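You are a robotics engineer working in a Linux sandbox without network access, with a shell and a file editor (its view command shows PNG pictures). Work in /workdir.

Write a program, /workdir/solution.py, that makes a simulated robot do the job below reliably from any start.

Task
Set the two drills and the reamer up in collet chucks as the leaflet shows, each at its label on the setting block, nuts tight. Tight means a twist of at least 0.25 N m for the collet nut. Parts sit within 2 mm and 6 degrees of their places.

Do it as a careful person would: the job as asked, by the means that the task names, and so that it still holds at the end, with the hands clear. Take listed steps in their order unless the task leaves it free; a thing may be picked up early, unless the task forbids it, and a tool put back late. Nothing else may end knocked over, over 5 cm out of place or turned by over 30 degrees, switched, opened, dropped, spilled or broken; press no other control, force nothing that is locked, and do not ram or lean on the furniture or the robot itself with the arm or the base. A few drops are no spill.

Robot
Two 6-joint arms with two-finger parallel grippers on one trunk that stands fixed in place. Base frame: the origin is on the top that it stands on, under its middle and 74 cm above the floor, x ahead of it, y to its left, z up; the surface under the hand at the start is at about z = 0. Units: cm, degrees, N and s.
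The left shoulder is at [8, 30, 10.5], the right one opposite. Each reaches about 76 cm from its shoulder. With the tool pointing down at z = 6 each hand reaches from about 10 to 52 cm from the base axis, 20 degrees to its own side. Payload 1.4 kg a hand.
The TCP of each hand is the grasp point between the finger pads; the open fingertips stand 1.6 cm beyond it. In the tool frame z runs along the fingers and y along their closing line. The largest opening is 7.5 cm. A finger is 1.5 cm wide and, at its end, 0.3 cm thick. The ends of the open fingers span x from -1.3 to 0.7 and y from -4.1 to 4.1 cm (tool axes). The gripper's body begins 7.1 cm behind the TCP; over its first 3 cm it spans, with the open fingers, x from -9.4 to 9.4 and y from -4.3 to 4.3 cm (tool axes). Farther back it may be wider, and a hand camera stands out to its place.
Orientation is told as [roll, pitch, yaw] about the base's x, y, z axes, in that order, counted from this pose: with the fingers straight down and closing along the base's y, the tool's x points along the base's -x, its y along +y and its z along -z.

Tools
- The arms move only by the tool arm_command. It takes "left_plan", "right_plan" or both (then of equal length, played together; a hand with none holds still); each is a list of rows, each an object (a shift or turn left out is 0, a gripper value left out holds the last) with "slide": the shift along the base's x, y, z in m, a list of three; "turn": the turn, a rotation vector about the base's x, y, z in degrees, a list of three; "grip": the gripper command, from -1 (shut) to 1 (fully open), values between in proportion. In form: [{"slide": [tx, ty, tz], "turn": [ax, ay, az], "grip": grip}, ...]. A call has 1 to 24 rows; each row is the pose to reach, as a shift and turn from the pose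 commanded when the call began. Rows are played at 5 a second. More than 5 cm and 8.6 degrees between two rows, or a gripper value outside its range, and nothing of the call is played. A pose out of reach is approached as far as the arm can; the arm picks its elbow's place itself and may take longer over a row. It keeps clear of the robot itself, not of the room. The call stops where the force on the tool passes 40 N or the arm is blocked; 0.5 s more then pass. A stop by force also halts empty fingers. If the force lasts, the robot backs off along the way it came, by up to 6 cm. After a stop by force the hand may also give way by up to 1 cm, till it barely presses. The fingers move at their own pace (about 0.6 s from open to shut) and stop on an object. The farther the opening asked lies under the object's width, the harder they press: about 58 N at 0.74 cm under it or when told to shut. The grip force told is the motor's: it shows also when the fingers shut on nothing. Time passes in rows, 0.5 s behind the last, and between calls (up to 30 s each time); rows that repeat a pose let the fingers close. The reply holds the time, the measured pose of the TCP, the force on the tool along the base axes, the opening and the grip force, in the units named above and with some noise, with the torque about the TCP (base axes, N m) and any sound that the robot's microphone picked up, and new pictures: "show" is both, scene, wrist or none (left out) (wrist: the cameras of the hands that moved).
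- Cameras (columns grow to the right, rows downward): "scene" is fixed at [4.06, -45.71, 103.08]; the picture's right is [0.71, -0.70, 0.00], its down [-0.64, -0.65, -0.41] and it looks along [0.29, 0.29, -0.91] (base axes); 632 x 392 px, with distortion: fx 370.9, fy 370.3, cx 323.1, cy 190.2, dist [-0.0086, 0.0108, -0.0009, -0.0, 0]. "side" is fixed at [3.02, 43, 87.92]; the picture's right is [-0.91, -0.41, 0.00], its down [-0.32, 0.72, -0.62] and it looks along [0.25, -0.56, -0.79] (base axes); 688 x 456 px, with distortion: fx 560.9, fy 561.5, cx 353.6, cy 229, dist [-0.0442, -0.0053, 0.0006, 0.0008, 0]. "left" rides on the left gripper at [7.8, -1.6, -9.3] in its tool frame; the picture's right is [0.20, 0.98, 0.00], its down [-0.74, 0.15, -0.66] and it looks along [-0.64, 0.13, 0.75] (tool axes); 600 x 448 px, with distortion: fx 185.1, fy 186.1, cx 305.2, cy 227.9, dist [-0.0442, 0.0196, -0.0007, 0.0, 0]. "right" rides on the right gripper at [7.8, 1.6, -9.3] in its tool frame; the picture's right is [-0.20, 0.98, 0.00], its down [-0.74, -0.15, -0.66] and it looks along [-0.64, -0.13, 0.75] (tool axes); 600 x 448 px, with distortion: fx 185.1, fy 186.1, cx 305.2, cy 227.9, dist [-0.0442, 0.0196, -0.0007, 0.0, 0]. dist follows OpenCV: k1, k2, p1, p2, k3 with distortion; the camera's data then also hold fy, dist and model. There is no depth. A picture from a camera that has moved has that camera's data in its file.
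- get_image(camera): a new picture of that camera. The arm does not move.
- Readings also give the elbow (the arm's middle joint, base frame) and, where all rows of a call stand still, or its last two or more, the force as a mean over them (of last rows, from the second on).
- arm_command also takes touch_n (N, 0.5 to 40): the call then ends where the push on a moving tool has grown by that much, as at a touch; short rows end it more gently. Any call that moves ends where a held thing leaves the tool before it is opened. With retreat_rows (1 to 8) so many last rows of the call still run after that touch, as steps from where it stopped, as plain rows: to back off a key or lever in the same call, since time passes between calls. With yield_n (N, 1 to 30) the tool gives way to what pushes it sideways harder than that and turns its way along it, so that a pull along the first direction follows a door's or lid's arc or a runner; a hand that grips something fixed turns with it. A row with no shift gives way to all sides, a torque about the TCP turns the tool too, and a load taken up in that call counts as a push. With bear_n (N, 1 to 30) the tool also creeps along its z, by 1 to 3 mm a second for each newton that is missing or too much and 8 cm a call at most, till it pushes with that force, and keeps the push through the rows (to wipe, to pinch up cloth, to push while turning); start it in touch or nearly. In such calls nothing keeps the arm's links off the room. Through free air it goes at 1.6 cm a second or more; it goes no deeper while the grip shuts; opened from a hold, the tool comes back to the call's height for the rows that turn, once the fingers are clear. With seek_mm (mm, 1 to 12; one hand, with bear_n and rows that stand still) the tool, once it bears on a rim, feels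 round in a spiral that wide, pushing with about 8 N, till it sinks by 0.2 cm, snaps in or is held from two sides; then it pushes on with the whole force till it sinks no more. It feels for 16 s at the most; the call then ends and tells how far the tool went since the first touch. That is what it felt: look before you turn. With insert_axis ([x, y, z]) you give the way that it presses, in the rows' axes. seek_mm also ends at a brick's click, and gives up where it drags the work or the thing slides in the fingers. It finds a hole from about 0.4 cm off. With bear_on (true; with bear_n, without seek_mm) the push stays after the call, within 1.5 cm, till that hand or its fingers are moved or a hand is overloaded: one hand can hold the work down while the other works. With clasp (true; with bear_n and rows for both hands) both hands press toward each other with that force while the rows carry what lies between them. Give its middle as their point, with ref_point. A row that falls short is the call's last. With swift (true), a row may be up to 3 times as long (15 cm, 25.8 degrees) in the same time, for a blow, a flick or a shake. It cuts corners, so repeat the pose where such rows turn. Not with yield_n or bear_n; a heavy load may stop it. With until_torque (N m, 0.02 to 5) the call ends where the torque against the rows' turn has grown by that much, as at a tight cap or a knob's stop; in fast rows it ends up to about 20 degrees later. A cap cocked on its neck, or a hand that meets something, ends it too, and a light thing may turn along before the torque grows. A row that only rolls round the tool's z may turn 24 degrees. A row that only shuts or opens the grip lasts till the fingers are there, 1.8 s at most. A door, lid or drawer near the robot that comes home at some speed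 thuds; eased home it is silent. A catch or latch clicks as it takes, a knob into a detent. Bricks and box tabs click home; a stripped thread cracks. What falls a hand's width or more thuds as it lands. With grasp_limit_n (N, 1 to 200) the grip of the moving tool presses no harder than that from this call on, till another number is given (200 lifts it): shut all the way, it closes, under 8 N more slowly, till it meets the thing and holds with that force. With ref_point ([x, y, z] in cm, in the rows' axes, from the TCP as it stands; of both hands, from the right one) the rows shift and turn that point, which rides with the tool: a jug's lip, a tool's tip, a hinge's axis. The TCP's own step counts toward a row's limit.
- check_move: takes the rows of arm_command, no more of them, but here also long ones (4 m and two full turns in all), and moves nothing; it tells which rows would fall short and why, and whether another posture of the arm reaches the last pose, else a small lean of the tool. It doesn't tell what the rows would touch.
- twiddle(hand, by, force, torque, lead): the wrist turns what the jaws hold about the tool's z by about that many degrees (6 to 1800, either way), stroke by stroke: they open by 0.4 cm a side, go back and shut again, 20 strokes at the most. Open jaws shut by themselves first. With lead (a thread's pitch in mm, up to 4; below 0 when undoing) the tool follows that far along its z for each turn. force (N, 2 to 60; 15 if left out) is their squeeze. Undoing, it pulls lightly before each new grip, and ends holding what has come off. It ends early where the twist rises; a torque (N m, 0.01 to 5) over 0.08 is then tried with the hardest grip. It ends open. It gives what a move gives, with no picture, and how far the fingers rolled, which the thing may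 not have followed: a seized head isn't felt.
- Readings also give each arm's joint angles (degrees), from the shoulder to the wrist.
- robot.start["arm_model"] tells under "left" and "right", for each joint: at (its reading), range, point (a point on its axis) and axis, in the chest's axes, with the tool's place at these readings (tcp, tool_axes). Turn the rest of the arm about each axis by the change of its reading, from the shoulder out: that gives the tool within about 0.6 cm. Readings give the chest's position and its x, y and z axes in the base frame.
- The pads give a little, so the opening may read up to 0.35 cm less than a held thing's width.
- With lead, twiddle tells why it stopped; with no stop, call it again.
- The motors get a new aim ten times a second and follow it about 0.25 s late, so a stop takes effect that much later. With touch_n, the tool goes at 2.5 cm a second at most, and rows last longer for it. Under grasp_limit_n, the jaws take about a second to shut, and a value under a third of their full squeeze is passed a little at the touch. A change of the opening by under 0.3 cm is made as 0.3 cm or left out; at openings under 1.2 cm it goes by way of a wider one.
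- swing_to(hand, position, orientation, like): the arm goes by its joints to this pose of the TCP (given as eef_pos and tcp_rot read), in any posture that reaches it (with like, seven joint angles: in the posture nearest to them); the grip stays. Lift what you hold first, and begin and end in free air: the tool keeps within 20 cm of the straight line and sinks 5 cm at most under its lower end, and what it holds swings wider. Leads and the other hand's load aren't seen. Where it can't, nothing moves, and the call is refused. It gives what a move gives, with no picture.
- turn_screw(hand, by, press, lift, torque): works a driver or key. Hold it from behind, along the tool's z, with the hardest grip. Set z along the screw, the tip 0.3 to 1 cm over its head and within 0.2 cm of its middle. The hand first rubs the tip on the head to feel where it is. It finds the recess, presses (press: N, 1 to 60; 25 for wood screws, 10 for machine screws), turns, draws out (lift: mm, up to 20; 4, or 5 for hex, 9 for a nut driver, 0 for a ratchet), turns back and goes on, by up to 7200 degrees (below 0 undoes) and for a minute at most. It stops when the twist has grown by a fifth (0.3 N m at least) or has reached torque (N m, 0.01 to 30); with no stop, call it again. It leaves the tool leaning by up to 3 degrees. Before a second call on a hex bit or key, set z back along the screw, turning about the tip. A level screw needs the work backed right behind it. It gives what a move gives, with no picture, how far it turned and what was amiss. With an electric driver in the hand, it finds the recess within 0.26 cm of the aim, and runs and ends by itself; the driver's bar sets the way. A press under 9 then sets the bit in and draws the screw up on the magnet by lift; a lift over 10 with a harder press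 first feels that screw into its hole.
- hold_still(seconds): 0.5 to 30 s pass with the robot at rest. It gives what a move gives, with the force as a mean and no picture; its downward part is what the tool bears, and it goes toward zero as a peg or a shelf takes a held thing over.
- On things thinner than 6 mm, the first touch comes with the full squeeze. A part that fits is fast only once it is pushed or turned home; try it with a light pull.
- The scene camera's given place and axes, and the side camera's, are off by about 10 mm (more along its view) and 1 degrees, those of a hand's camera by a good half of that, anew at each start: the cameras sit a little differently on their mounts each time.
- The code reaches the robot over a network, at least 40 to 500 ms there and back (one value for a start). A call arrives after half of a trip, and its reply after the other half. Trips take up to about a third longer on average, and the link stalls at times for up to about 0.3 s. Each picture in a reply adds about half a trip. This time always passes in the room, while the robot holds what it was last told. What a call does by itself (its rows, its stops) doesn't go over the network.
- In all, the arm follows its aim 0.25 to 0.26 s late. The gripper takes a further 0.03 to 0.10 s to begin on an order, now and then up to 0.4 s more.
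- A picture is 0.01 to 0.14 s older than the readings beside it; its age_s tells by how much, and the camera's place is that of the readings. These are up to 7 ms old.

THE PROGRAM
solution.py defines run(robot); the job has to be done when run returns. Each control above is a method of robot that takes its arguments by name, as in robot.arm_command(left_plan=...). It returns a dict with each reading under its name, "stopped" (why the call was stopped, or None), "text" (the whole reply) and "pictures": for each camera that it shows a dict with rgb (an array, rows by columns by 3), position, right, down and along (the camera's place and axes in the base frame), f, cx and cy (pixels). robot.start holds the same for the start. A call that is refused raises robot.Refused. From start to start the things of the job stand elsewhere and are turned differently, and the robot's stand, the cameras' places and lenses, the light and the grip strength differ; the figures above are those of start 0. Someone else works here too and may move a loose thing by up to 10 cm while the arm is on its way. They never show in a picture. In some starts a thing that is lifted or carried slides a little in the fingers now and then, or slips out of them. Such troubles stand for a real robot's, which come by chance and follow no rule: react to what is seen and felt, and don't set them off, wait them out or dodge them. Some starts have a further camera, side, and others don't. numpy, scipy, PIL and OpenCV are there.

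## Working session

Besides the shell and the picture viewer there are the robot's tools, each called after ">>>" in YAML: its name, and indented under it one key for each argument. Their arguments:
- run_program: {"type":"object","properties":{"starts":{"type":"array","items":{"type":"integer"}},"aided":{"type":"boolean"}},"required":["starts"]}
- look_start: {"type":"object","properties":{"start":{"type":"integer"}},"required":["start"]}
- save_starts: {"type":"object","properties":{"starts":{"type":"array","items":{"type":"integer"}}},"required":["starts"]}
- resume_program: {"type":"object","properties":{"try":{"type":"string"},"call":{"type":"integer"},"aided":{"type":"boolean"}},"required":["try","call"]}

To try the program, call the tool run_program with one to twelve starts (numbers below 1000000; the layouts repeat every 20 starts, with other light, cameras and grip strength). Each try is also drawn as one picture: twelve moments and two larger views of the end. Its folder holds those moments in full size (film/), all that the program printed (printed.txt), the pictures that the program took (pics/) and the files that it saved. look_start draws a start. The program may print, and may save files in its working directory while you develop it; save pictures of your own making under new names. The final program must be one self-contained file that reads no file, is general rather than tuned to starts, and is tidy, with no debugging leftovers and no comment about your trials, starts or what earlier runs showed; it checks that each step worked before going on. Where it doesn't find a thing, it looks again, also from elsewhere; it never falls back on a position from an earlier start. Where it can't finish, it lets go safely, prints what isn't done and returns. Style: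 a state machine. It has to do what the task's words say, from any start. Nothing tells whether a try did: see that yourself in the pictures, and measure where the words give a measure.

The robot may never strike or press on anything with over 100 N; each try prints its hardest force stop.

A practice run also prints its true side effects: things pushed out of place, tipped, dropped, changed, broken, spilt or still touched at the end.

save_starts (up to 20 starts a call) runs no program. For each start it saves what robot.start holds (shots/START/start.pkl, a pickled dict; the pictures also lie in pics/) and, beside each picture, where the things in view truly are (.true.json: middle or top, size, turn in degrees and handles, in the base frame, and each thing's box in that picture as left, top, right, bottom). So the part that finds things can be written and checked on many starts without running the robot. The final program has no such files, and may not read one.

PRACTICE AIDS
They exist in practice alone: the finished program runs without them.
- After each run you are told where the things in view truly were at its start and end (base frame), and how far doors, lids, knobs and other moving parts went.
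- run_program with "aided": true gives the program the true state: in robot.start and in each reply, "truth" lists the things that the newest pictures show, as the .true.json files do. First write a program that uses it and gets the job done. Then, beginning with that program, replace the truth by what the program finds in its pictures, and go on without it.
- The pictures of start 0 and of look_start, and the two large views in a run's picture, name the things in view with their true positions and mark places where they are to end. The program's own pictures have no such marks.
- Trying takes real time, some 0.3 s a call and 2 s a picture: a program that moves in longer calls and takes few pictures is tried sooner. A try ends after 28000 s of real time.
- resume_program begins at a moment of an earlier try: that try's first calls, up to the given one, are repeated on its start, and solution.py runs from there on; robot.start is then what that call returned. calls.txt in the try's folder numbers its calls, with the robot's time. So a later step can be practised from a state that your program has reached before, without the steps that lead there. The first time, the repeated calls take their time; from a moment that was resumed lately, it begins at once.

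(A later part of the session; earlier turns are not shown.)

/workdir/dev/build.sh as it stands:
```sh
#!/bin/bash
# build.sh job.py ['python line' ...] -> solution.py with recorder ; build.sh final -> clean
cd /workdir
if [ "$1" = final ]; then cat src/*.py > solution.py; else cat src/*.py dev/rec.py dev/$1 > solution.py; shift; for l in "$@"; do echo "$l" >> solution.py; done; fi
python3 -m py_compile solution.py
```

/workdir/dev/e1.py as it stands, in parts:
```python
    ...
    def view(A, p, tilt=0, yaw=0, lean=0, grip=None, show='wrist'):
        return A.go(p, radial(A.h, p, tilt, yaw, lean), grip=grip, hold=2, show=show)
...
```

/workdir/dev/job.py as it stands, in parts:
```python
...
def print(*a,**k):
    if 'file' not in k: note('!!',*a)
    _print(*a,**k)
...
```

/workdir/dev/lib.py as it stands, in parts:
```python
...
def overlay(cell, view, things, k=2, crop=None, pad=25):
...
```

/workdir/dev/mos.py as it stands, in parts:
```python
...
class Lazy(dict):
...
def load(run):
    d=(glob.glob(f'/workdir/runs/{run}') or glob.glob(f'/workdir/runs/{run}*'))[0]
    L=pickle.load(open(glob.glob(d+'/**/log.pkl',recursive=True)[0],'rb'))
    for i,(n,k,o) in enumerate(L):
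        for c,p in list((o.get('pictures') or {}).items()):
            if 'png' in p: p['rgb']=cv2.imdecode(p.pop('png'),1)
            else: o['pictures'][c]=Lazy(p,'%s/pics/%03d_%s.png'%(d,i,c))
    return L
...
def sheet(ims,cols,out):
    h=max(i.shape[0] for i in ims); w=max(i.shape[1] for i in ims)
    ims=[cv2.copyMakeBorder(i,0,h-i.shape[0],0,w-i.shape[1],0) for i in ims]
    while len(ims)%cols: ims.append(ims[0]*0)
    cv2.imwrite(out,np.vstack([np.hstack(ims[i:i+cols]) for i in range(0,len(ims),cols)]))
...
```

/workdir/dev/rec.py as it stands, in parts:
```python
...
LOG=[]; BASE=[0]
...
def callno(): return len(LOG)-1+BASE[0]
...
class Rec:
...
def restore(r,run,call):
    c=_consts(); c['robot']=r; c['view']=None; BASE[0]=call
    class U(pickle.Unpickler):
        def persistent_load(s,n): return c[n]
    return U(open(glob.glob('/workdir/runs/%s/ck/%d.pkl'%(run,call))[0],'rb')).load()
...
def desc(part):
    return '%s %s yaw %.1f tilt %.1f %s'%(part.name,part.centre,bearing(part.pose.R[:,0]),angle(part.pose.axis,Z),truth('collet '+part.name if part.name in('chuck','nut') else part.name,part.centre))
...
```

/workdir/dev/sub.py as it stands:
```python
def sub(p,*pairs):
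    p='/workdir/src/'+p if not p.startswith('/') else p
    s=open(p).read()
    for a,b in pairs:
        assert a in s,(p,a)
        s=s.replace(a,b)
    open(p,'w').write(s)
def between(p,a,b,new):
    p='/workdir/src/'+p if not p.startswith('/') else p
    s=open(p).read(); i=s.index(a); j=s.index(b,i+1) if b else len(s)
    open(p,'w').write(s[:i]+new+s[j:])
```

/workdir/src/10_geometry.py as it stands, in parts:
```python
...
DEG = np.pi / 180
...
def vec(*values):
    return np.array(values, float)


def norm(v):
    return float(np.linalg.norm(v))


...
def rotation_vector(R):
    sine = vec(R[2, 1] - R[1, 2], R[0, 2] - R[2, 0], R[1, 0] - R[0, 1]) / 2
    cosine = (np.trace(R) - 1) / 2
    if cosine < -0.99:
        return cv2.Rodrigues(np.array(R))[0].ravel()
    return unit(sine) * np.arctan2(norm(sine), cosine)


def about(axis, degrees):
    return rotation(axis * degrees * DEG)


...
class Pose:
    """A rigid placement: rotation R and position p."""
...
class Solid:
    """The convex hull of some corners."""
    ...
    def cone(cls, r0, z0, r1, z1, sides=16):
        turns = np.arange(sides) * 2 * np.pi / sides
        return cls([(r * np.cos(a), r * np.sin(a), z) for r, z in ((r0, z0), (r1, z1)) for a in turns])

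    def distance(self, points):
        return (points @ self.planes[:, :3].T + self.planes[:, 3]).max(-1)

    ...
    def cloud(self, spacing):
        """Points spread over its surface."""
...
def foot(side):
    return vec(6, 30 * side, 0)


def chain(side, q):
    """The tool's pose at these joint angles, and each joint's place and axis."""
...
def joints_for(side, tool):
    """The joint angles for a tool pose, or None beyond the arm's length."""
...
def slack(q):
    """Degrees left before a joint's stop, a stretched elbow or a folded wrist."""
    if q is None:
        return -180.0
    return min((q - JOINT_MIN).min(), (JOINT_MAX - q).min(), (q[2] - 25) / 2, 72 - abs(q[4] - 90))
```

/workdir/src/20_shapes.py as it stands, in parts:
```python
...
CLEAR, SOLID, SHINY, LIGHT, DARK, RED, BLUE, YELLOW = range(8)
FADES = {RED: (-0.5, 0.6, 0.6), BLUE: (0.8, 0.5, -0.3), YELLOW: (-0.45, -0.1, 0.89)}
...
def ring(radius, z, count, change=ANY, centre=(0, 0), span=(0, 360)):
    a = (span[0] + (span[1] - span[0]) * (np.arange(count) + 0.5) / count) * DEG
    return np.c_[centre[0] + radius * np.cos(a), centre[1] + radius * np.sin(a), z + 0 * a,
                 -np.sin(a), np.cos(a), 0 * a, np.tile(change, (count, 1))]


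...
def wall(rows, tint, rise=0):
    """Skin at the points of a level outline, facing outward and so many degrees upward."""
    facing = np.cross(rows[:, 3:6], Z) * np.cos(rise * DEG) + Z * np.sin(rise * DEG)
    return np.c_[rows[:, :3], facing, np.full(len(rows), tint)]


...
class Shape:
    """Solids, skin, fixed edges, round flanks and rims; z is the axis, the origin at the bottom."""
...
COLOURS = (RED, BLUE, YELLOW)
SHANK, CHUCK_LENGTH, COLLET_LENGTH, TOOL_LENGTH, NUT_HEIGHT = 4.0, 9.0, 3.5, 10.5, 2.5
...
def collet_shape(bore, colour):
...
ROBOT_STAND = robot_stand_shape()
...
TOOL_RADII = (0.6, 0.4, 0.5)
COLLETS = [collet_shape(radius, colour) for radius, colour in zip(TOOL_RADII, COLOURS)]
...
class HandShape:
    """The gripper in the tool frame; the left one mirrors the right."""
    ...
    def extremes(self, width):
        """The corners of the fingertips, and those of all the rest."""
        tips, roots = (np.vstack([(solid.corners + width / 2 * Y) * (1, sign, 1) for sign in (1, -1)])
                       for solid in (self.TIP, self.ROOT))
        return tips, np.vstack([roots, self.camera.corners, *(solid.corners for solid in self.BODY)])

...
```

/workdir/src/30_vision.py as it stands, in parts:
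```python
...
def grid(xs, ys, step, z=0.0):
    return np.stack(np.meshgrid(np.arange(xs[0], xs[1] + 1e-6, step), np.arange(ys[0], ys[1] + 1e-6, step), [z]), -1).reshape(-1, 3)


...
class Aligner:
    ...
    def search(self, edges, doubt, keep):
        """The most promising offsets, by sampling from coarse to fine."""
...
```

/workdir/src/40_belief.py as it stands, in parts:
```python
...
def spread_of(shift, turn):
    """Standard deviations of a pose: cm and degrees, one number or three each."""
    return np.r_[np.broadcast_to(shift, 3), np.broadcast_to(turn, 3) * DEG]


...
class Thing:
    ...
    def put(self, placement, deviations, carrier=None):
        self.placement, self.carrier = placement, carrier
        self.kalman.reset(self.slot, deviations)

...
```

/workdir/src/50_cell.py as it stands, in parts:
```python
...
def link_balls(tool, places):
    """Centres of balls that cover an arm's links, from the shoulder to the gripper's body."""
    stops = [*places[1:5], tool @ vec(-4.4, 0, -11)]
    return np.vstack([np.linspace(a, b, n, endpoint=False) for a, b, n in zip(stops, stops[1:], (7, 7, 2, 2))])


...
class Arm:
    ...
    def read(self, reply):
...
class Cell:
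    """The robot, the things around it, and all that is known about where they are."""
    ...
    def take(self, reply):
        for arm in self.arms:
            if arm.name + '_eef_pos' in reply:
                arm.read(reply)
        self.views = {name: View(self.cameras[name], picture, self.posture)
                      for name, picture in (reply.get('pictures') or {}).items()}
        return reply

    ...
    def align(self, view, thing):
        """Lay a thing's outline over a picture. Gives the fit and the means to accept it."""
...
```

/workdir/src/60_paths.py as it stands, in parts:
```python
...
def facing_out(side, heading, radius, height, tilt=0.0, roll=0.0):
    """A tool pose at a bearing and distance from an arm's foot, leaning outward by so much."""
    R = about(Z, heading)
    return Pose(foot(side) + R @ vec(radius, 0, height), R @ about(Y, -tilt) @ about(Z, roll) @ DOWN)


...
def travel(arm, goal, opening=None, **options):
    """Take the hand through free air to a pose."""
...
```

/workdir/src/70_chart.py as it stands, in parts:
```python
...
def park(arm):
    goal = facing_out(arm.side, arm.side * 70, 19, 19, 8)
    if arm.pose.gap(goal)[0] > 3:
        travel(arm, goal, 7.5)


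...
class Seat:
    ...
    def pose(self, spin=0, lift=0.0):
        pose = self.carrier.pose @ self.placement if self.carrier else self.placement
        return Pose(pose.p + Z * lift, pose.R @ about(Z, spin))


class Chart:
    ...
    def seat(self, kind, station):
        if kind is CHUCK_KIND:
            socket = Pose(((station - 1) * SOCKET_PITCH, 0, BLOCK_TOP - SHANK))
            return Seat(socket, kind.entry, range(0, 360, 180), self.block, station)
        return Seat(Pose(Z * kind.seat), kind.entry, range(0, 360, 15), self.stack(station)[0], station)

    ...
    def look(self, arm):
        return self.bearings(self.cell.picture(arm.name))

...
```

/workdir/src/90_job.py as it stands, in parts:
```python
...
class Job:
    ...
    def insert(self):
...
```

View /workdir/v/o.png

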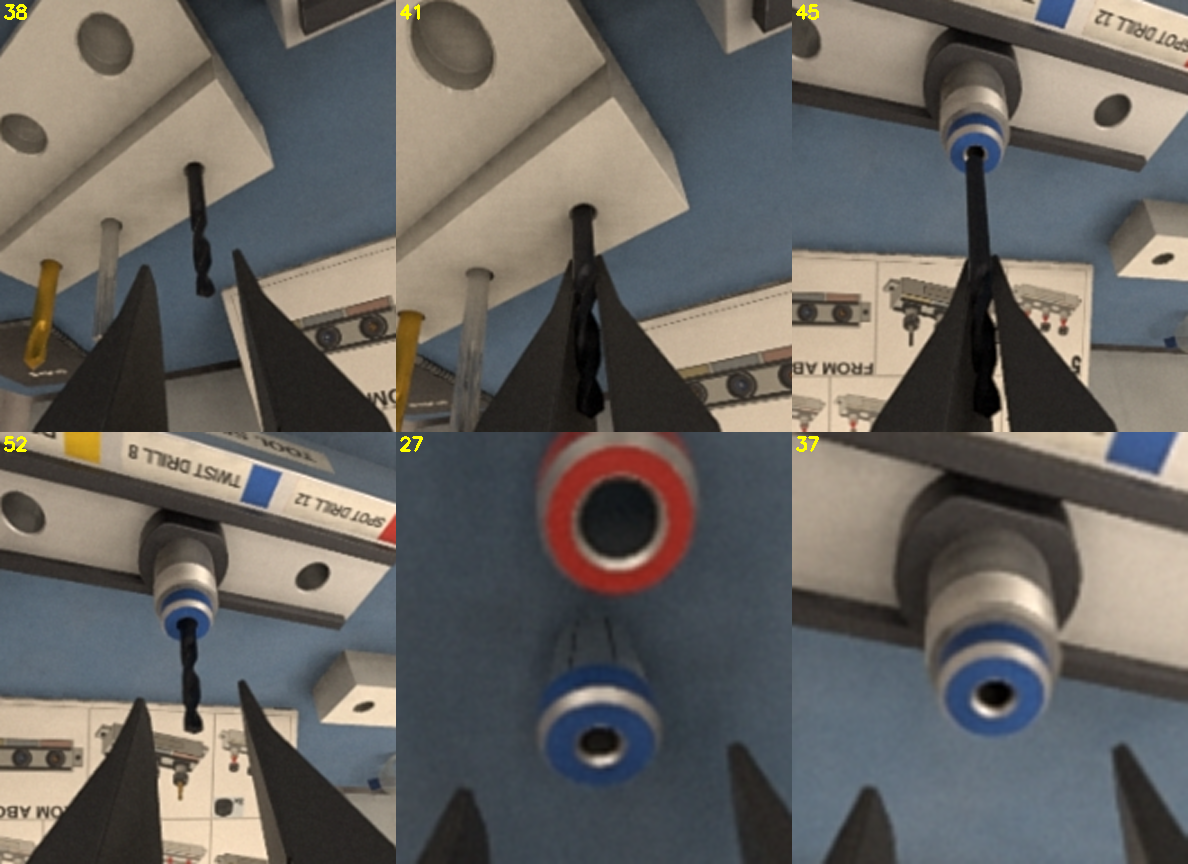

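```bash
cd /workdir && ls runs/015_start23/pics | grep png | tr '\n' ' '; ls runs/015_start4/pics | grep -c png; wc -l runs/015_start23/calls.txt
```

```text
000_left.png 000_right.png 000_scene.png 000_side.png 001_right.png 002_right.png 004_right.png 007_left.png 008_left.png 010_left.png 013_scene.png 014_right.png 016_right.png 017_right.png 023_right.png 024_right.png 026_right.png 027_right.png 028_right.png 030_right.png 031_right.png 034_right.png 037_right.png 038_right.png 039_right.png 043_right.png 045_right.png 047_right.png 048_right.png 049_right.png 052_right.png 055_left.png 056_left.png 060_left.png 063_left.png 064_left.png 065_left.png 066_left.png 069_left.png 074_right.png 076_right.png 079_right.png 080_right.png 082_right.png 083_right.png 084_right.png 086_right.png 088_right.png 089_right.png 093_right.png 094_right.png 095_right.png 096_right.png 097_right.png 099_right.png 101_right.png 102_right.png 103_right.png 107_right.png 108_right.png 109_right.png 111_right.png 112_right.png 114_right.png 115_right.png 117_right.png 120_right.png 121_right.png 122_right.png 124_right.png 125_right.png 127_right.png 128_right.png 129_right.png 134_right.png 135_right.png 136_right.png 137_right.png 139_right.png 140_right.png 141_right.png 142_right.png 143_right.png 144_right.png 145_right.png 146_right.png 148_right.png 149_right.png 150_right.png 151_right.png 152_right.png 153_right.png 154_right.png 155_right.png 156_right.png 158_right.png 159_right.png 160_right.png 161_right.png 162_right.png 163_right.png 164_right.png 165_right.png 166_right.png 168_right.png 169_right.png 170_right.png 171_right.png 172_right.png 173_right.png 174_right.png 175_right.png 176_right.png 177_right.png 179_right.png 180_right.png 181_right.png 182_right.png 183_right.png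 184_right.png 185_right.png 186_right.png 187_right.png 188_right.png 190_right.png 191_right.png 192_right.png 193_right.png 194_right.png 195_right.png 196_right.png 197_right.png 198_right.png 199_right.png 200_right.png 202_right.png 203_right.png 204_right.png 205_right.png 206_right.png 207_right.png 208_right.png 209_right.png 210_right.png 211_right.png 212_right.png 213_right.png 215_right.png 216_right.png 217_right.png 218_right.png 219_right.png 220_right.png 221_right.png 222_right.png 223_right.png 224_right.png 225_right.png 226_right.png 228_right.png 229_right.png 230_right.png 231_right.png 232_right.png 233_right.png 234_right.png 235_right.png 236_right.png 237_right.png 238_right.png 76
200 runs/015_start23/calls.txt
```

```bash
cd /workdir && python3 - <<'E'
import sys; sys.path.insert(0,'/workdir/dev')
from sub import *
between('/workdir/dev/mos.py',"    for i,(n,k,o) in enumerate(L):","    return L","""    files={c:sorted(glob.glob(d+'/pics/*_%s.png'%c),key=lambda f:int(f.split('/')[-1].split('_')[0])) for c in ('left','right','scene','side')}
    for n,k,o in L[::-1]:
        for c,p in list((o.get('pictures') or {}).items()):
            if 'png' in p: p['rgb']=cv2.imdecode(p.pop('png'),1)
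            elif files[c]: o['pictures'][c]=Lazy(p,files[c].pop())
""")
E
python3 dev/mos.py 015_start23 4 1.4 99:170,100,400,350 100:170,100,400,350 104:170,100,400,350 105:170,100,400,350 107:170,100,400,350 108:170,100,400,350 112:170,100,400,350 121:170,100,400,350;  awk -F'[][]' '$2>=100 && $2<=104' runs/015_start23/notes.txt | cut -c1-150
```

```text
[100]   track twist drill [ 43.78 -52.76   5.52] yaw 0.0 tilt 1.6 true-est [0.42 0.36 0.18] yaw -106.0 tilt 0 sup 0.71 len 123 off 1.0
[101]   play p [ 43.76 -52.77   7.48] w 2.77 F [-0.1  -0.22  0.41] T [0.02 0.05 0.03]
[102]   play p [ 43.72 -52.75   6.95] w 2.77 F [ 1.19 -0.76  0.51] T [-0.01  0.    0.03]
[103]   grip p [ 43.75 -52.7    6.89] w 0.68 F [ 1.73 -0.83  0.38] T [ 0.    0.02 -0.04]
[104]   track twist drill [ 43.94 -52.89   9.37] yaw 0.1 tilt 2.5 true-est [0.16 0.49 0.63] yaw -106.0 tilt 1 sup 0.82 len 77 off 1.8
[104]   load [28.21 -2.27  2.41] F [-1.24  1.03 -1.  ] w 0.68
[104] == CARRY t=291 cpu=33
```

View /workdir/v/o.png

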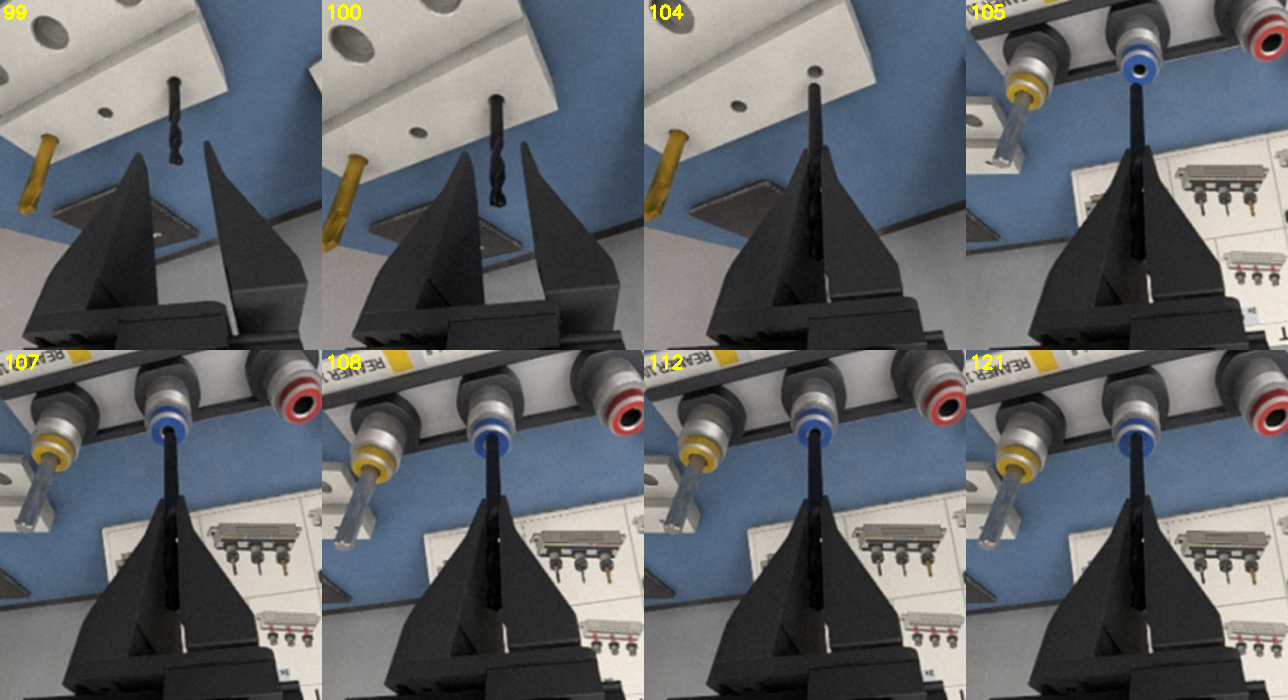

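```bash
cd /workdir && cat > dev/replay.py <<'E'
# offline replay of a logged run from a checkpoint
exec(open('/workdir/dev/lib.py').read())
os.makedirs('/tmp/rp',exist_ok=True); os.chdir('/tmp/rp')
exec(open('/workdir/dev/rec.py').read())
_out=sys.stdout
class Stop(Exception): pass
class Replay:
    class Refused(Exception): pass
    def __init__(s,run,call): s.L=load(run); s.i=call; s.start=s.L[call][2]; s.until=10**9
    def __getattr__(s,name):
        def call(**kw):
            s.i+=1
            if s.i>s.until or s.i>=len(s.L): raise Stop()
            n,k,o=s.L[s.i]
            if n!=name: raise Stop('diverged at %d: %s vs %s'%(s.i,name,n))
            return o
        return call
def at(run,call):
    LOG.clear(); rp=Replay(run,call); r=Rec(rp)
    job=restore(r,run,call); job.robot=job.cell.robot=r; job.cell.take(r.start); return job,rp
def cks(run): return sorted(int(os.path.basename(f)[:-4]) for f in glob.glob('/workdir/runs/%s/ck/*.pkl'%run))
def seen(run,call):
    """job at the last checkpoint before the call, with the arms and picture of that call (no measurements)"""
    job,rp=at(run,max(c for c in cks(run) if c<call))
    for i in range(rp.i+1,call+1):
        if 'time' in rp.L[i][2]: job.cell.take(dict(rp.L[i][2],pictures=rp.L[i][2].get('pictures') if i==call else None)); LOG.append(rp.L[i])
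    return job
def out(ims,cols): sheet(ims,cols,'/workdir/v/o.png')
E
cat > dev/v1.py <<'E'
exec(open('/workdir/dev/replay.py').read())
ims=[]
for run,call in (('015_start29',52),('015_start29',63),('015_start29',74),('015_start4',63),('015_start26',70),('015_start26',86),('015_start29',67),('015_start29',72)):
    job=seen(run,call); cell=job.cell; view=job.chart.look(job.move.arm); part=job.move.part
    if call==72: part.put(job.move.seat.pose(),spread_of(.1,1))
    fit,acc=cell.align(view,part); acc(); print(run,call,part.name,fit.support,fit.length)
    ims.append(overlay(cell,view,[part],330,part,9))
out(ims,4)
E
python3 dev/v1.py
```

```text
015_start29 52 medium collet 0.5237624197387274 164.77090130513335
015_start29 63 small collet 0.4114563030424705 165.1938348161601
015_start29 74 large collet 0.4563242435065227 164.86838693044388
015_start4 63 small collet 0.2732933153483773 138.886693770836
015_start26 70 small collet 0.3153871416305031 148.29197625506313
015_start26 86 small collet 0.29856096595031784 172.09234066136892
015_start29 67 small collet 0.662835858206265 137.14611948027473
015_start29 72 small collet 0.5381941050735624 126.96303139487023
```

View /workdir/v/o.png

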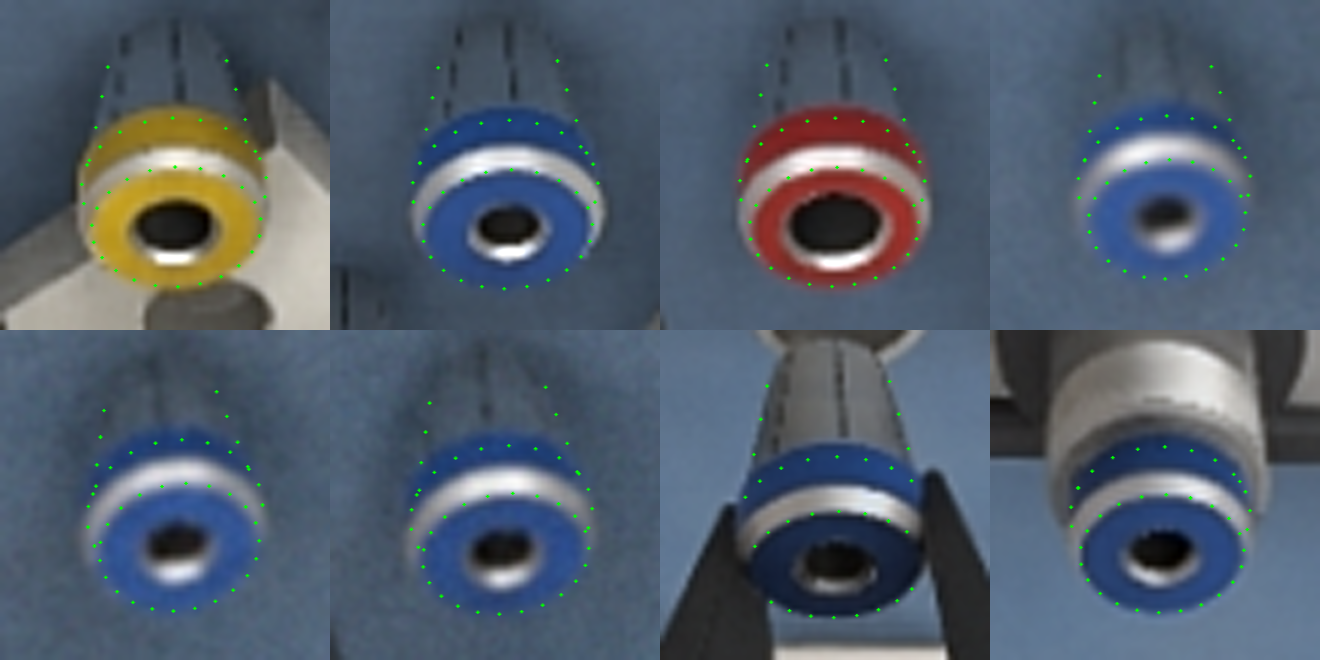

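```bash
cd /workdir && cat > dev/v2.py <<'E'
exec(open('/workdir/dev/replay.py').read())
cases=[]
for run,call in (('015_start29',52),('015_start29',63),('015_start29',74),('015_start4',63),('015_start26',70),('015_start26',86),('015_start29',67),('015_start29',57),('015_start29',79),('015_start29',72)):
    job=seen(run,call); cell=job.cell; view=job.chart.look(job.move.arm); part=job.move.part
    if call==72: part.put(job.move.seat.pose(),spread_of(.1,1))
    cases.append((cell,view,part))
def setp(p):
    for sh,bore,col in zip(COLLETS,TOOL_RADII,COLOURS):
        f=np.array(FADES[col])
        sh.edges=np.vstack([ring(p[0],3.5,22,f),ring(bore+p[1],3.5,14,-f),ring(p[2],p[3],22,-f),ring(p[4],p[5],22,f)])
        sh.solids=[Solid.cone(0.87,0,p[4]-.01,p[5]),Solid([*Solid.cone(p[4],p[5],p[2],p[3]).corners,*Solid.cone(p[2],p[3],p[0],3.5).corners])]
def score(p):
    setp(p); return np.array([c.align(v,t)[0].support for c,v,t in cases])
p=np.array([1.12,.13,1.27,3.2,1.22,2.48]); best=score(p); print(best)
for step in (.05,.025):
  for it in range(2):
    for i in range(6):
        for s in (1,-1):
            q=p.copy(); q[i]+=s*step*(2 if i in(3,5) else 1); sc=score(q)
            if sc.mean()>best.mean(): p,best=q,sc; break
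    print(p,best,best.mean())
setp(p); ims=[]
for c,v,t in cases[:8]: c.align(v,t)[1](); ims.append(overlay(c,v,[t],330,t,9))
out(ims,4)
E
python3 dev/v2.py
```

```text
[0.58 0.59 0.61 0.43 0.43 0.47 0.77 0.7  0.74 0.62]
[1.12 0.18 1.27 3.2  1.22 2.48] [0.6  0.57 0.64 0.46 0.46 0.5  0.79 0.72 0.75 0.64] 0.6132141492622499
[1.12 0.18 1.27 3.2  1.22 2.48] [0.6  0.57 0.64 0.46 0.46 0.5  0.79 0.72 0.75 0.64] 0.6132141492622499
[1.12 0.18 1.25 3.2  1.24 2.48] [0.61 0.6  0.66 0.44 0.47 0.49 0.81 0.73 0.78 0.69] 0.6265782428845815
[1.12 0.18 1.25 3.2  1.24 2.48] [0.61 0.6  0.66 0.44 0.47 0.49 0.81 0.73 0.78 0.69] 0.6265782428845815
```

View /workdir/v/o.png

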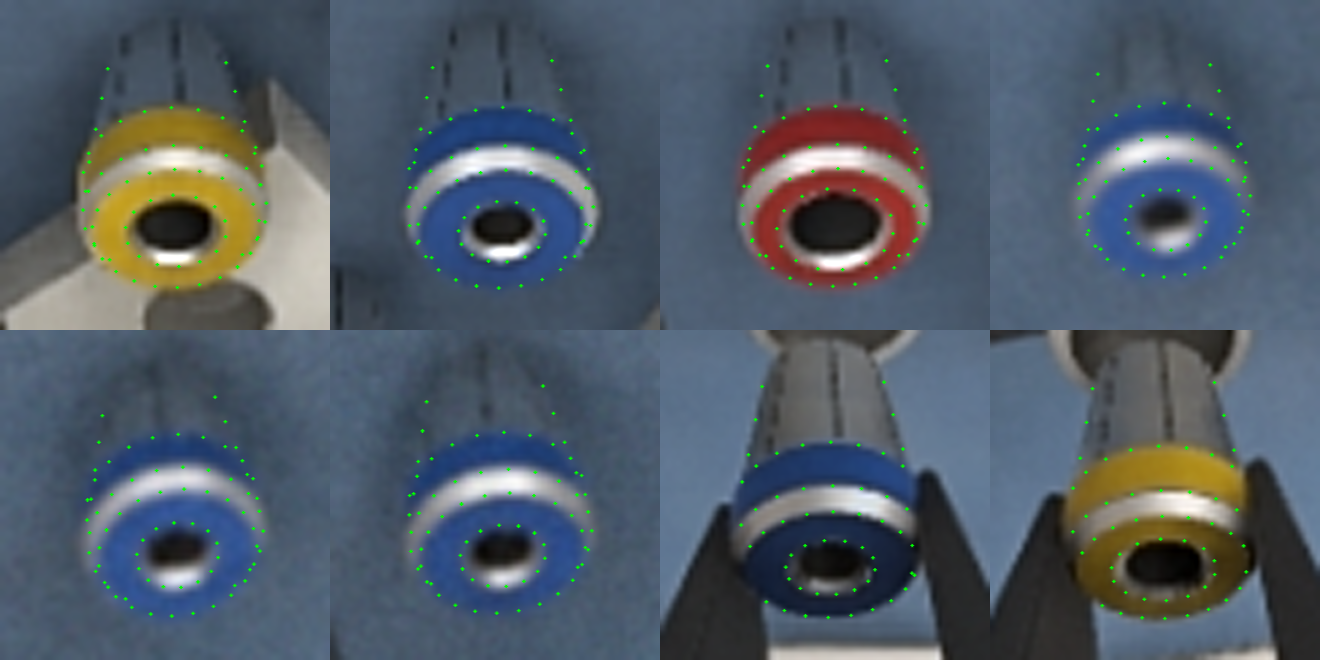

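```bash
cd /workdir && python3 - <<'E'
import sys; sys.path.insert(0,'/workdir/dev')
from sub import *
between('20_shapes.py',"def collet_shape","def tool_shape","""def collet_shape(bore, colour):
    solids = [Solid.cone(0.87, 0, 1.23, 2.5),
              Solid([*Solid.cone(1.23, 2.5, 1.26, 3.2).corners, *Solid.cone(1.26, 3.2, 1.12, COLLET_LENGTH).corners])]
    skin = [wall(ring((bore + 1.25) / 2, 3.45, 16), colour, 70), wall(ring(1.22, 2.85, 8), colour),
            wall(ring(0.85, 1.2, 10), SHINY), wall(ring(1.6, 1.5, 10), CLEAR), wall(ring(1.6, 3.8, 12), CLEAR, 45)]
    fades = np.array(FADES[colour])
    edges = [ring(bore + 0.17, COLLET_LENGTH, 14, -fades), ring(1.12, COLLET_LENGTH, 22, fades),
             ring(1.26, 3.2, 22, -fades), ring(1.23, 2.48, 22, fades)]
    return Shape(solids, skin, edges, [(0.87, 0, 1.21, 2.4, 4)], round=True)


""")
E
cat > dev/v3.py <<'E'
exec(open('/workdir/dev/replay.py').read())
job,rp=at('015_start23',99); cell=job.cell; part=job.move.part; arm=job.move.arm; ims=[]
al=Cell.align
def align(s,view,thing):
    f,a=al(s,view,thing)
    if thing is part: print(callno(),'align',f and (round(f.support,2),round(f.length),f.offset,(view.camera.pose@f.pose@part.shape.centre)),'held',part.placement.p,part.placement.axis,'arm z',arm.pose.p)
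    return f,a
Cell.align=align
tr=Cell.track
def track(s,view,thing,*a):
    f=tr(s,view,thing,*a); print('   ->',desc(thing)); ims.append(overlay(cell,view,[part,arm.hand],420,part,8)); return f
Cell.track=track
rp.until=108
try:
    while 1: job.step()
except Stop as e: print(e)
out(ims[:6],3)
E
python3 dev/v3.py
```

```text
100 align (np.float64(0.71), 124, array([ 0.77,  0.21, -0.1 ,  0.29,  0.58,  0.  ]), array([ 43.79, -52.76,   5.52])) held [ 43.73 -52.76   0.38] [-0.01  0.01  1.  ] arm z [ 43.15 -52.24   9.51]
100 align (np.float64(0.7), 124, array([ 0.22, -0.16, -0.47, -0.46, -0.24, -0.  ]), array([ 43.83, -52.79,   5.51])) held [ 43.73 -52.76   0.38] [-0.01  0.01  1.  ] arm z [ 43.15 -52.24   9.51]
100 align (np.float64(0.71), 124, array([ 0.77,  0.21, -0.1 ,  0.29,  0.58,  0.  ]), array([ 43.79, -52.76,   5.52])) held [ 43.73 -52.76   0.38] [-0.01  0.01  1.  ] arm z [ 43.15 -52.24   9.51]
   -> twist drill [ 43.78 -52.76   5.52] yaw 0.0 tilt 1.6 true-est [0.42 0.36 0.18] yaw -106.0 tilt 0
104 align (np.float64(0.73), 82, array([-0.64, -0.88, -0.49,  0.02,  0.38,  0.  ]), array([ 43.76, -52.72,   9.77])) held [1.66 0.01 6.3 ] [-0.26 -0.   -0.97] arm z [ 43.73 -52.62  11.18]
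104 align (np.float64(0.82), 77, array([ 0.14, -1.44, -0.89,  0.56, -0.11, -0.  ]), array([ 43.94, -52.89,   9.37])) held [1.66 0.01 6.3 ] [-0.26 -0.   -0.97] arm z [ 43.73 -52.62  11.18]
104 align (np.float64(0.82), 77, array([ 0.14, -1.44, -0.89,  0.56, -0.11, -0.  ]), array([ 43.94, -52.89,   9.37])) held [1.66 0.01 6.3 ] [-0.26 -0.   -0.97] arm z [ 43.73 -52.62  11.18]
   -> twist drill [ 43.94 -52.89   9.37] yaw 0.1 tilt 2.5 true-est [0.16 0.49 0.63] yaw -106.0 tilt 1
105 align (np.float64(0.89), 78, array([ 0.07, -0.01,  0.02, -0.17, -1.53, -0.  ]), array([ 30.63, -28.68,  17.51])) held [ 1.55 -0.22  6.81] [-0.26  0.02 -0.97] arm z [ 30.41 -28.57  19.36]
105 align (np.float64(0.95), 78, array([ 0.06, -0.18, -0.09, -0.3 , -0.74, -0.  ]), array([ 30.58, -28.69,  17.45])) held [ 1.55 -0.22  6.81] [-0.26  0.02 -0.97] arm z [ 30.41 -28.57  19.36]
105 align (np.float64(0.89), 78, array([ 0.07, -0.01,  0.02, -0.17, -1.53, -0.  ]), array([ 30.63, -28.68,  17.51])) held [ 1.55 -0.22  6.81] [-0.26  0.02 -0.97] arm z [ 30.41 -28.57  19.36]
   -> twist drill [ 30.63 -28.68  17.51] yaw 29.9 tilt 1.0 true-est [0.17 0.38 0.69] yaw -76.0 tilt 2
106 align (np.float64(0.89), 79, array([ 0.14,  0.12,  0.02,  0.04, -0.75,  0.  ]), array([ 30.25, -28.26,  16.9 ])) held [ 1.54 -0.22  6.83] [-0.24  0.02 -0.97] arm z [ 30.05 -28.15  18.78]
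106 align (np.float64(0.9), 86, array([-0.14,  0.16, -0.93, -0.05, -0.48, -0.  ]), array([ 30.21, -28.25,  16.45])) held [ 1.54 -0.22  6.83] [-0.24  0.02 -0.97] arm z [ 30.05 -28.15  18.78]
106 align (np.float64(0.89), 79, array([ 0.14,  0.12,  0.02,  0.04, -0.75,  0.  ]), array([ 30.25, -28.26,  16.9 ])) held [ 1.54 -0.22  6.83] [-0.24  0.02 -0.97] arm z [ 30.05 -28.15  18.78]
   -> twist drill [ 30.25 -28.26  16.9 ] yaw 30.0 tilt 0.8 true-est [0.15 0.36 0.7 ] yaw -76.0 tilt 2
107 align (np.float64(0.9), 79, array([ 0.11, -0.06, -0.1 ,  0.08, -0.41,  0.  ]), array([ 30.57, -28.28,  16.49])) held [ 1.52 -0.23  6.87] [-0.24  0.02 -0.97] arm z [ 30.37 -28.16  18.41]
107 align (np.float64(0.87), 86, array([-0.16,  0.2 , -0.96,  0.05, -0.35,  0.  ]), array([ 30.54, -28.28,  16.04])) held [ 1.52 -0.23  6.87] [-0.24  0.02 -0.97] arm z [ 30.37 -28.16  18.41]
107 align (np.float64(0.9), 79, array([ 0.11, -0.06, -0.1 ,  0.08, -0.41,  0.  ]), array([ 30.57, -28.28,  16.49])) held [ 1.52 -0.23  6.87] [-0.24  0.02 -0.97] arm z [ 30.37 -28.16  18.41]
   -> twist drill [ 30.57 -28.28  16.49] yaw 30.1 tilt 0.5 true-est [0.23 0.38 0.71] yaw -76.0 tilt 2
[108]    stopped: stopped in row 7 (right hand): the force on the tool changed by as much as was asked; the 
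108 align (np.float64(0.93), 62, array([ 0.11,  0.05, -0.02,  0.09, -0.31,  0.  ]), array([ 30.4 , -28.29,  15.41])) held [ 1.51 -0.23  6.9 ] [-0.24  0.02 -0.97] arm z [ 30.2  -28.17  17.35]
108 align (np.float64(0.95), 62, array([ 0.09, -0.23,  0.06, -0.04, -0.21,  0.  ]), array([ 30.39, -28.3 ,  15.45])) held [ 1.51 -0.23  6.9 ] [-0.24  0.02 -0.97] arm z [ 30.2  -28.17  17.35]
108 align (np.float64(0.93), 62, array([ 0.11,  0.05, -0.02,  0.09, -0.31,  0.  ]), array([ 30.4 , -28.29,  15.41])) held [ 1.51 -0.23  6.9 ] [-0.24  0.02 -0.97] arm z [ 30.2  -28.17  17.35]
   -> twist drill [ 30.4  -28.29  15.41] yaw 30.2 tilt 0.5 true-est [0.2  0.39 0.79] yaw -76.0 tilt 2
```

View /workdir/v/o.png

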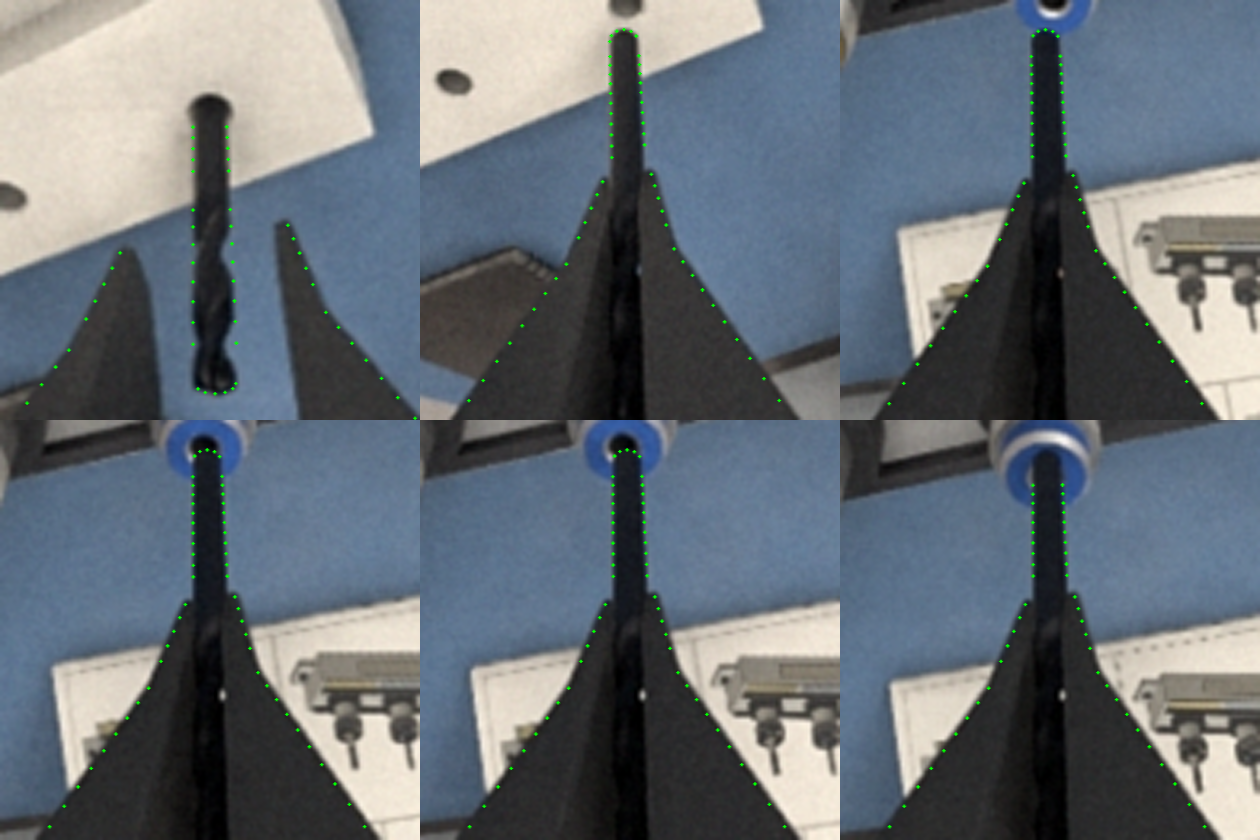

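```bash
cd /workdir && cat > dev/e11.py <<'E'
def main(r):
    cell=Cell(r); arm=cell.right; park(cell.left); travel(arm,facing_out(-1,0,26,14,0)); res=[]
    rng=np.random.default_rng(0)
    def ask(poses):
        base=arm.aim
        rows=[{'slide':((p.p-base.p)/100).tolist(),'turn':(rotation_vector(p.R@base.R.T)/DEG).tolist()} for p in poses]
        try: o=r.check_move(right_plan=rows)
        except r.Refused as e: return
        res.append(([(p.p,p.R) for p in poses],o['text']))
    for i in range(330):
        h=rng.uniform(-80,60) if i<220 else rng.uniform(70,135); z=rng.choice([2,4,8,12,17,22]); tilt=rng.uniform(-25,60); roll=rng.uniform(-100,100); lean=rng.uniform(-35,35)
        poses=[]
        for k in range(24):
            if i<220: p=facing_out(-1,h,32-k,z,tilt,roll); p=Pose(p.p,about(about(Z,h)@X,lean)@p.R)
            else:
                hh=40+k*4; p=facing_out(-1,hh,14+(h-70)*.35,z,min(tilt,30),roll*.6)
            if slack(joints_for(-1,p))>1: poses.append(p)
            elif poses: break
        if poses: ask(poses)
    pickle.dump(res,open('res.pkl','wb'))
E
dev/build.sh e11.py
```

```text
(no output)
```

>>> run_program:
  starts: [36]

```text
start 36: the program ran to its end; ended at 37 s after 287 calls; force stops 0; side effects: none; picture: runs/016_start36/film.png
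truly, at the start (base frame, cm): collet chuck middle [36.7, 40.2, 4.5], turned 177.0 degrees; large collet middle [23.3, -35.3, 1.8], turned -62.0 degrees; spot drill middle [46.4, -39.9, 5.7], turned -79.0 degrees; collet chuck middle [49.5, 20.6, 4.5], turned -163.0 degrees; small collet middle [23.4, -44.0, 1.8], turned -139.0 degrees; twist drill middle [44.1, -27.7, 5.7], turned -79.0 degrees; collet chuck middle [44.9, 8.5, 4.5], turned -180.0 degrees; medium collet middle [21.1, -24.6, 1.8], turned 116.0 degrees; reamer middle [45.2, -33.8, 5.7], turned -79.0 degrees; collet nut middle [29.3, 29.9, 1.3], turned -89.0 degrees; collet nut middle [18.1, 15.3, 1.3], turned -144.0 degrees; collet nut middle [15.8, 6.0, 1.3], turned -117.0 degrees; chuck stand middle [39.0, 22.0, 2.3], turned -90.0 degrees; drill stand middle [42.3, -34.4, 1.7], turned -79.0 degrees; leaflet middle [62.6, -16.7, 13.3], turned -94.0 degrees; safety goggles middle [64.0, 45.0, 3.7], turned -70.0 degrees
truly, at the end (base frame, cm): collet chuck middle [36.7, 40.2, 4.5], turned 177.0 degrees; large collet middle [23.3, -35.3, 1.8], turned -62.0 degrees; spot drill middle [46.4, -39.9, 5.7], turned -79.0 degrees; collet chuck middle [49.5, 20.6, 4.5], turned -163.0 degrees; small collet middle [23.4, -44.0, 1.8], turned -139.0 degrees; twist drill middle [44.1, -27.7, 5.7], turned -79.0 degrees; collet chuck middle [44.9, 8.5, 4.5], turned -180.0 degrees; medium collet middle [21.1, -24.6, 1.8], turned 116.0 degrees; reamer middle [45.2, -33.8, 5.7], turned -79.0 degrees; collet nut middle [29.3, 29.9, 1.3], turned -89.0 degrees; collet nut middle [18.1, 15.3, 1.3], turned -144.0 degrees; collet nut middle [15.8, 6.0, 1.3], turned -117.0 degrees; drill stand middle [42.3, -34.4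, 1.7], turned -79.0 degrees; leaflet middle [62.6, -16.7, 13.3], turned -94.0 degrees; notebook middle [61.0, -58.0, 0.7], turned -102.0 degrees; chuck stand middle [39.0, 22.0, 2.3], turned -90.0 degrees
```

```bash
cd /workdir; cat > dev/v4.py <<'E'
exec(open('/workdir/dev/lib.py').read())
import re,collections
res=pickle.load(open('/workdir/runs/016_start36/res.pkl','rb'))
c=collections.Counter()
for P,t in res:
    c.update(set(re.findall(r'row \d+: ([^;]*);',t)) or ['ok'])
print(c)
for P,t in res[:40]:
    if 'body' in t or 'itself' in t: print(len(P),t[:700]); print(); break
E
python3 dev/v4.py
```

```text
Counter({"the arm would meet the robot's body": 190, 'ok': 95})
24 right hand would fall short: row 17, 18, 19, 20, 21, 22, 23, 24 (row 17: the arm would meet the robot's body; short by 1.1 cm and 0.0 degrees; no clear posture reaches the last pose from here)
```

```bash
cd /workdir && cat > dev/v4.py <<'E'
exec(open('/workdir/dev/lib.py').read())
import re
res=pickle.load(open('/workdir/runs/016_start36/res.pkl','rb'))
H=HandShape(-1); D=[]
hp=np.vstack([s.cloud(1.0) for s in (H.camera,*H.BODY)]+list(H.extremes(7.5)))
for P,t in res:
    m=re.search(r'short: row (\d+)',t); k=int(m.group(1))-1 if m else len(P)
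    for i,(p,R) in enumerate(P[:k+1]):
        if k==0: continue
        D.append((Pose(p,R),i==k,i>=k-1 and k<len(P)))
def seg(pts,a,b):
    s=np.clip((pts-a)@(b-a)/((b-a)@(b-a)),0,1); return np.linalg.norm(pts-a-s[:,None]*(b-a),axis=1).min()
rows=[]
for tool,bad,edge in D:
    q=joints_for(-1,tool); _,pl,_=chain(-1,q); pts=tool@hp
    up=seg(pts,pl[1],pl[2]); base=seg(pts,foot(-1),foot(-1)+Z*8); st=min(s.distance(np.vstack([pts])).min() for s in ROBOT_STAND.solids[:2])
    lb=min(s.distance(link_balls(tool,pl)).min() for s in ROBOT_STAND.solids[:2])
    rows.append((bad,up,base,st,lb,*q,*tool.p))
rows=np.array(rows); B=rows[rows[:,0]==1]; G=rows[rows[:,0]==0]
print(len(B),len(G))
for j,n in ((1,'upper'),(2,'base'),(3,'stand'),(4,'links-stand')): print(n,'good min',np.sort(G[:,j])[[0,3,10,30]])
left=B[(B[:,1]>6.5)&(B[:,2]>7)&(B[:,3]>3)&(B[:,4]>7)]
print(len(left)); print(left[:40,1:].round(0).astype(int))
for j in (1,2,3,4):
    o=[k for k in (1,2,3,4) if k!=j]; lim={1:6.5,2:7,3:3,4:7}
    print(j,np.sort(B[np.all([B[:,k]>lim[k] for k in o],0)][:,j]).round(1)[::3])
E
python3 dev/v4.py
```

```text
184 4781
upper good min [1.92 2.46 2.75 3.32]
base good min [4.04 5.25 5.38 6.05]
stand good min [-3.23 -2.78 -1.67 -0.82]
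links-stand good min [2.59 3.64 4.9  6.11]
9
[[   7    8   34   20  -55  -24  148   55  120   76   10  -44    2]
 [   8    9   34   26  -95   -5  138   62   70   26   13  -42    4]
 [   9   10   34   19  -85  -28  157   40   65   67   18  -44    2]
 [   7    9    7   20   49  -12  141   68  103  100   14  -20    2]
 [   7   10    9   17   74  -57  164   37   97  -77   17  -15    4]
 [   8    9   34   27  -36   -5  147   52  118  -50    9  -46    2]
 [   7    9   31   23  -91  -15  134   74   75   20   12  -41    8]
 [   7    9   34   26 -100   -7  143   62   65   52   14  -43    4]
 [  14   17    5   15  138  -32  122   61   97  -47   -6  -12   17]]
1 [1.  1.5 2.7 3.4 4.1 4.7 5.6 6.8 7.  8.6]
2 [8.3 8.8 9.7]
3 [-3.2 -2.7 -2.5 -1.7 -1.6 -1.4  0.4  7.1 33.8 34.3]
4 [ 6.9 17.  20.3 26.4]
```

```bash
cd /workdir && cat >> dev/v4.py <<'E'
print('----')
T=grid((-12,10),(-4,4),2); T=np.vstack([T+Z*z for z in range(-20,2,2)])
bad=np.array([d[1] for d in D]); A=[];names=[]
PL=np.array([chain(-1,joints_for(-1,d[0]))[1] for d in D]); W=np.array([d[0]@T for d in D],np.float32)
anch={'foot%d'%z:np.tile(foot(-1)+Z*z,(len(D),1)) for z in (0,2,4,6,8)}
anch.update({'up%.1f'%s:PL[:,1]+(PL[:,2]-PL[:,1])*s for s in (0,.1,.2,.3,.5)})
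anch.update({'c%d'%z:np.tile(vec(0,0,z),(len(D),1)) for z in (0,4,8,12,16,20)})
anch.update({'plate%d_%d'%(x,y):np.tile(foot(-1)+vec(x,y,0),(len(D),1)) for x in(0,3) for y in (-9,-5,5,9)})
cov=np.zeros(len(D),bool)
for it in range(9):
    best=(0,)
    for n,a in anch.items():
        d=np.linalg.norm(W-a[:,None].astype(np.float32),axis=2)
        thr=np.sort(d[~bad],0)[3]; gain=((d<thr)&(bad&~cov)[:,None]).sum(0); j=gain.argmax()
        if gain[j]>best[0]: best=(gain[j],n,T[j],thr[j],d[:,j]<thr[j])
    if not best[0]: break
    cov|=best[4]; print(best[:4],(bad&~cov).sum())
E
python3 dev/v4.py | sed -n '/----/,$p'
```

```text
----
(np.int64(31), 'c4', array([-2.,  2., -2.]), np.float32(9.1309)) 153
(np.int64(22), 'foot8', array([ 10.,   2., -10.]), np.float32(7.588142)) 131
(np.int64(22), 'up0.0', array([-2.,  2., -6.]), np.float32(9.103371)) 109
(np.int64(20), 'up0.0', array([-2., -4., -6.]), np.float32(8.135936)) 89
(np.int64(14), 'up0.1', array([  8.,   2., -10.]), np.float32(6.2274895)) 75
(np.int64(11), 'c20', array([ 0., -4., -4.]), np.float32(7.887)) 64
(np.int64(9), 'plate0_-9', array([-4.,  0., -6.]), np.float32(11.822987)) 55
(np.int64(8), 'c8', array([ -2.,  -4., -20.]), np.float32(18.206722)) 47
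(np.int64(7), 'up0.1', array([-4.,  0., -4.]), np.float32(12.138363)) 40
```

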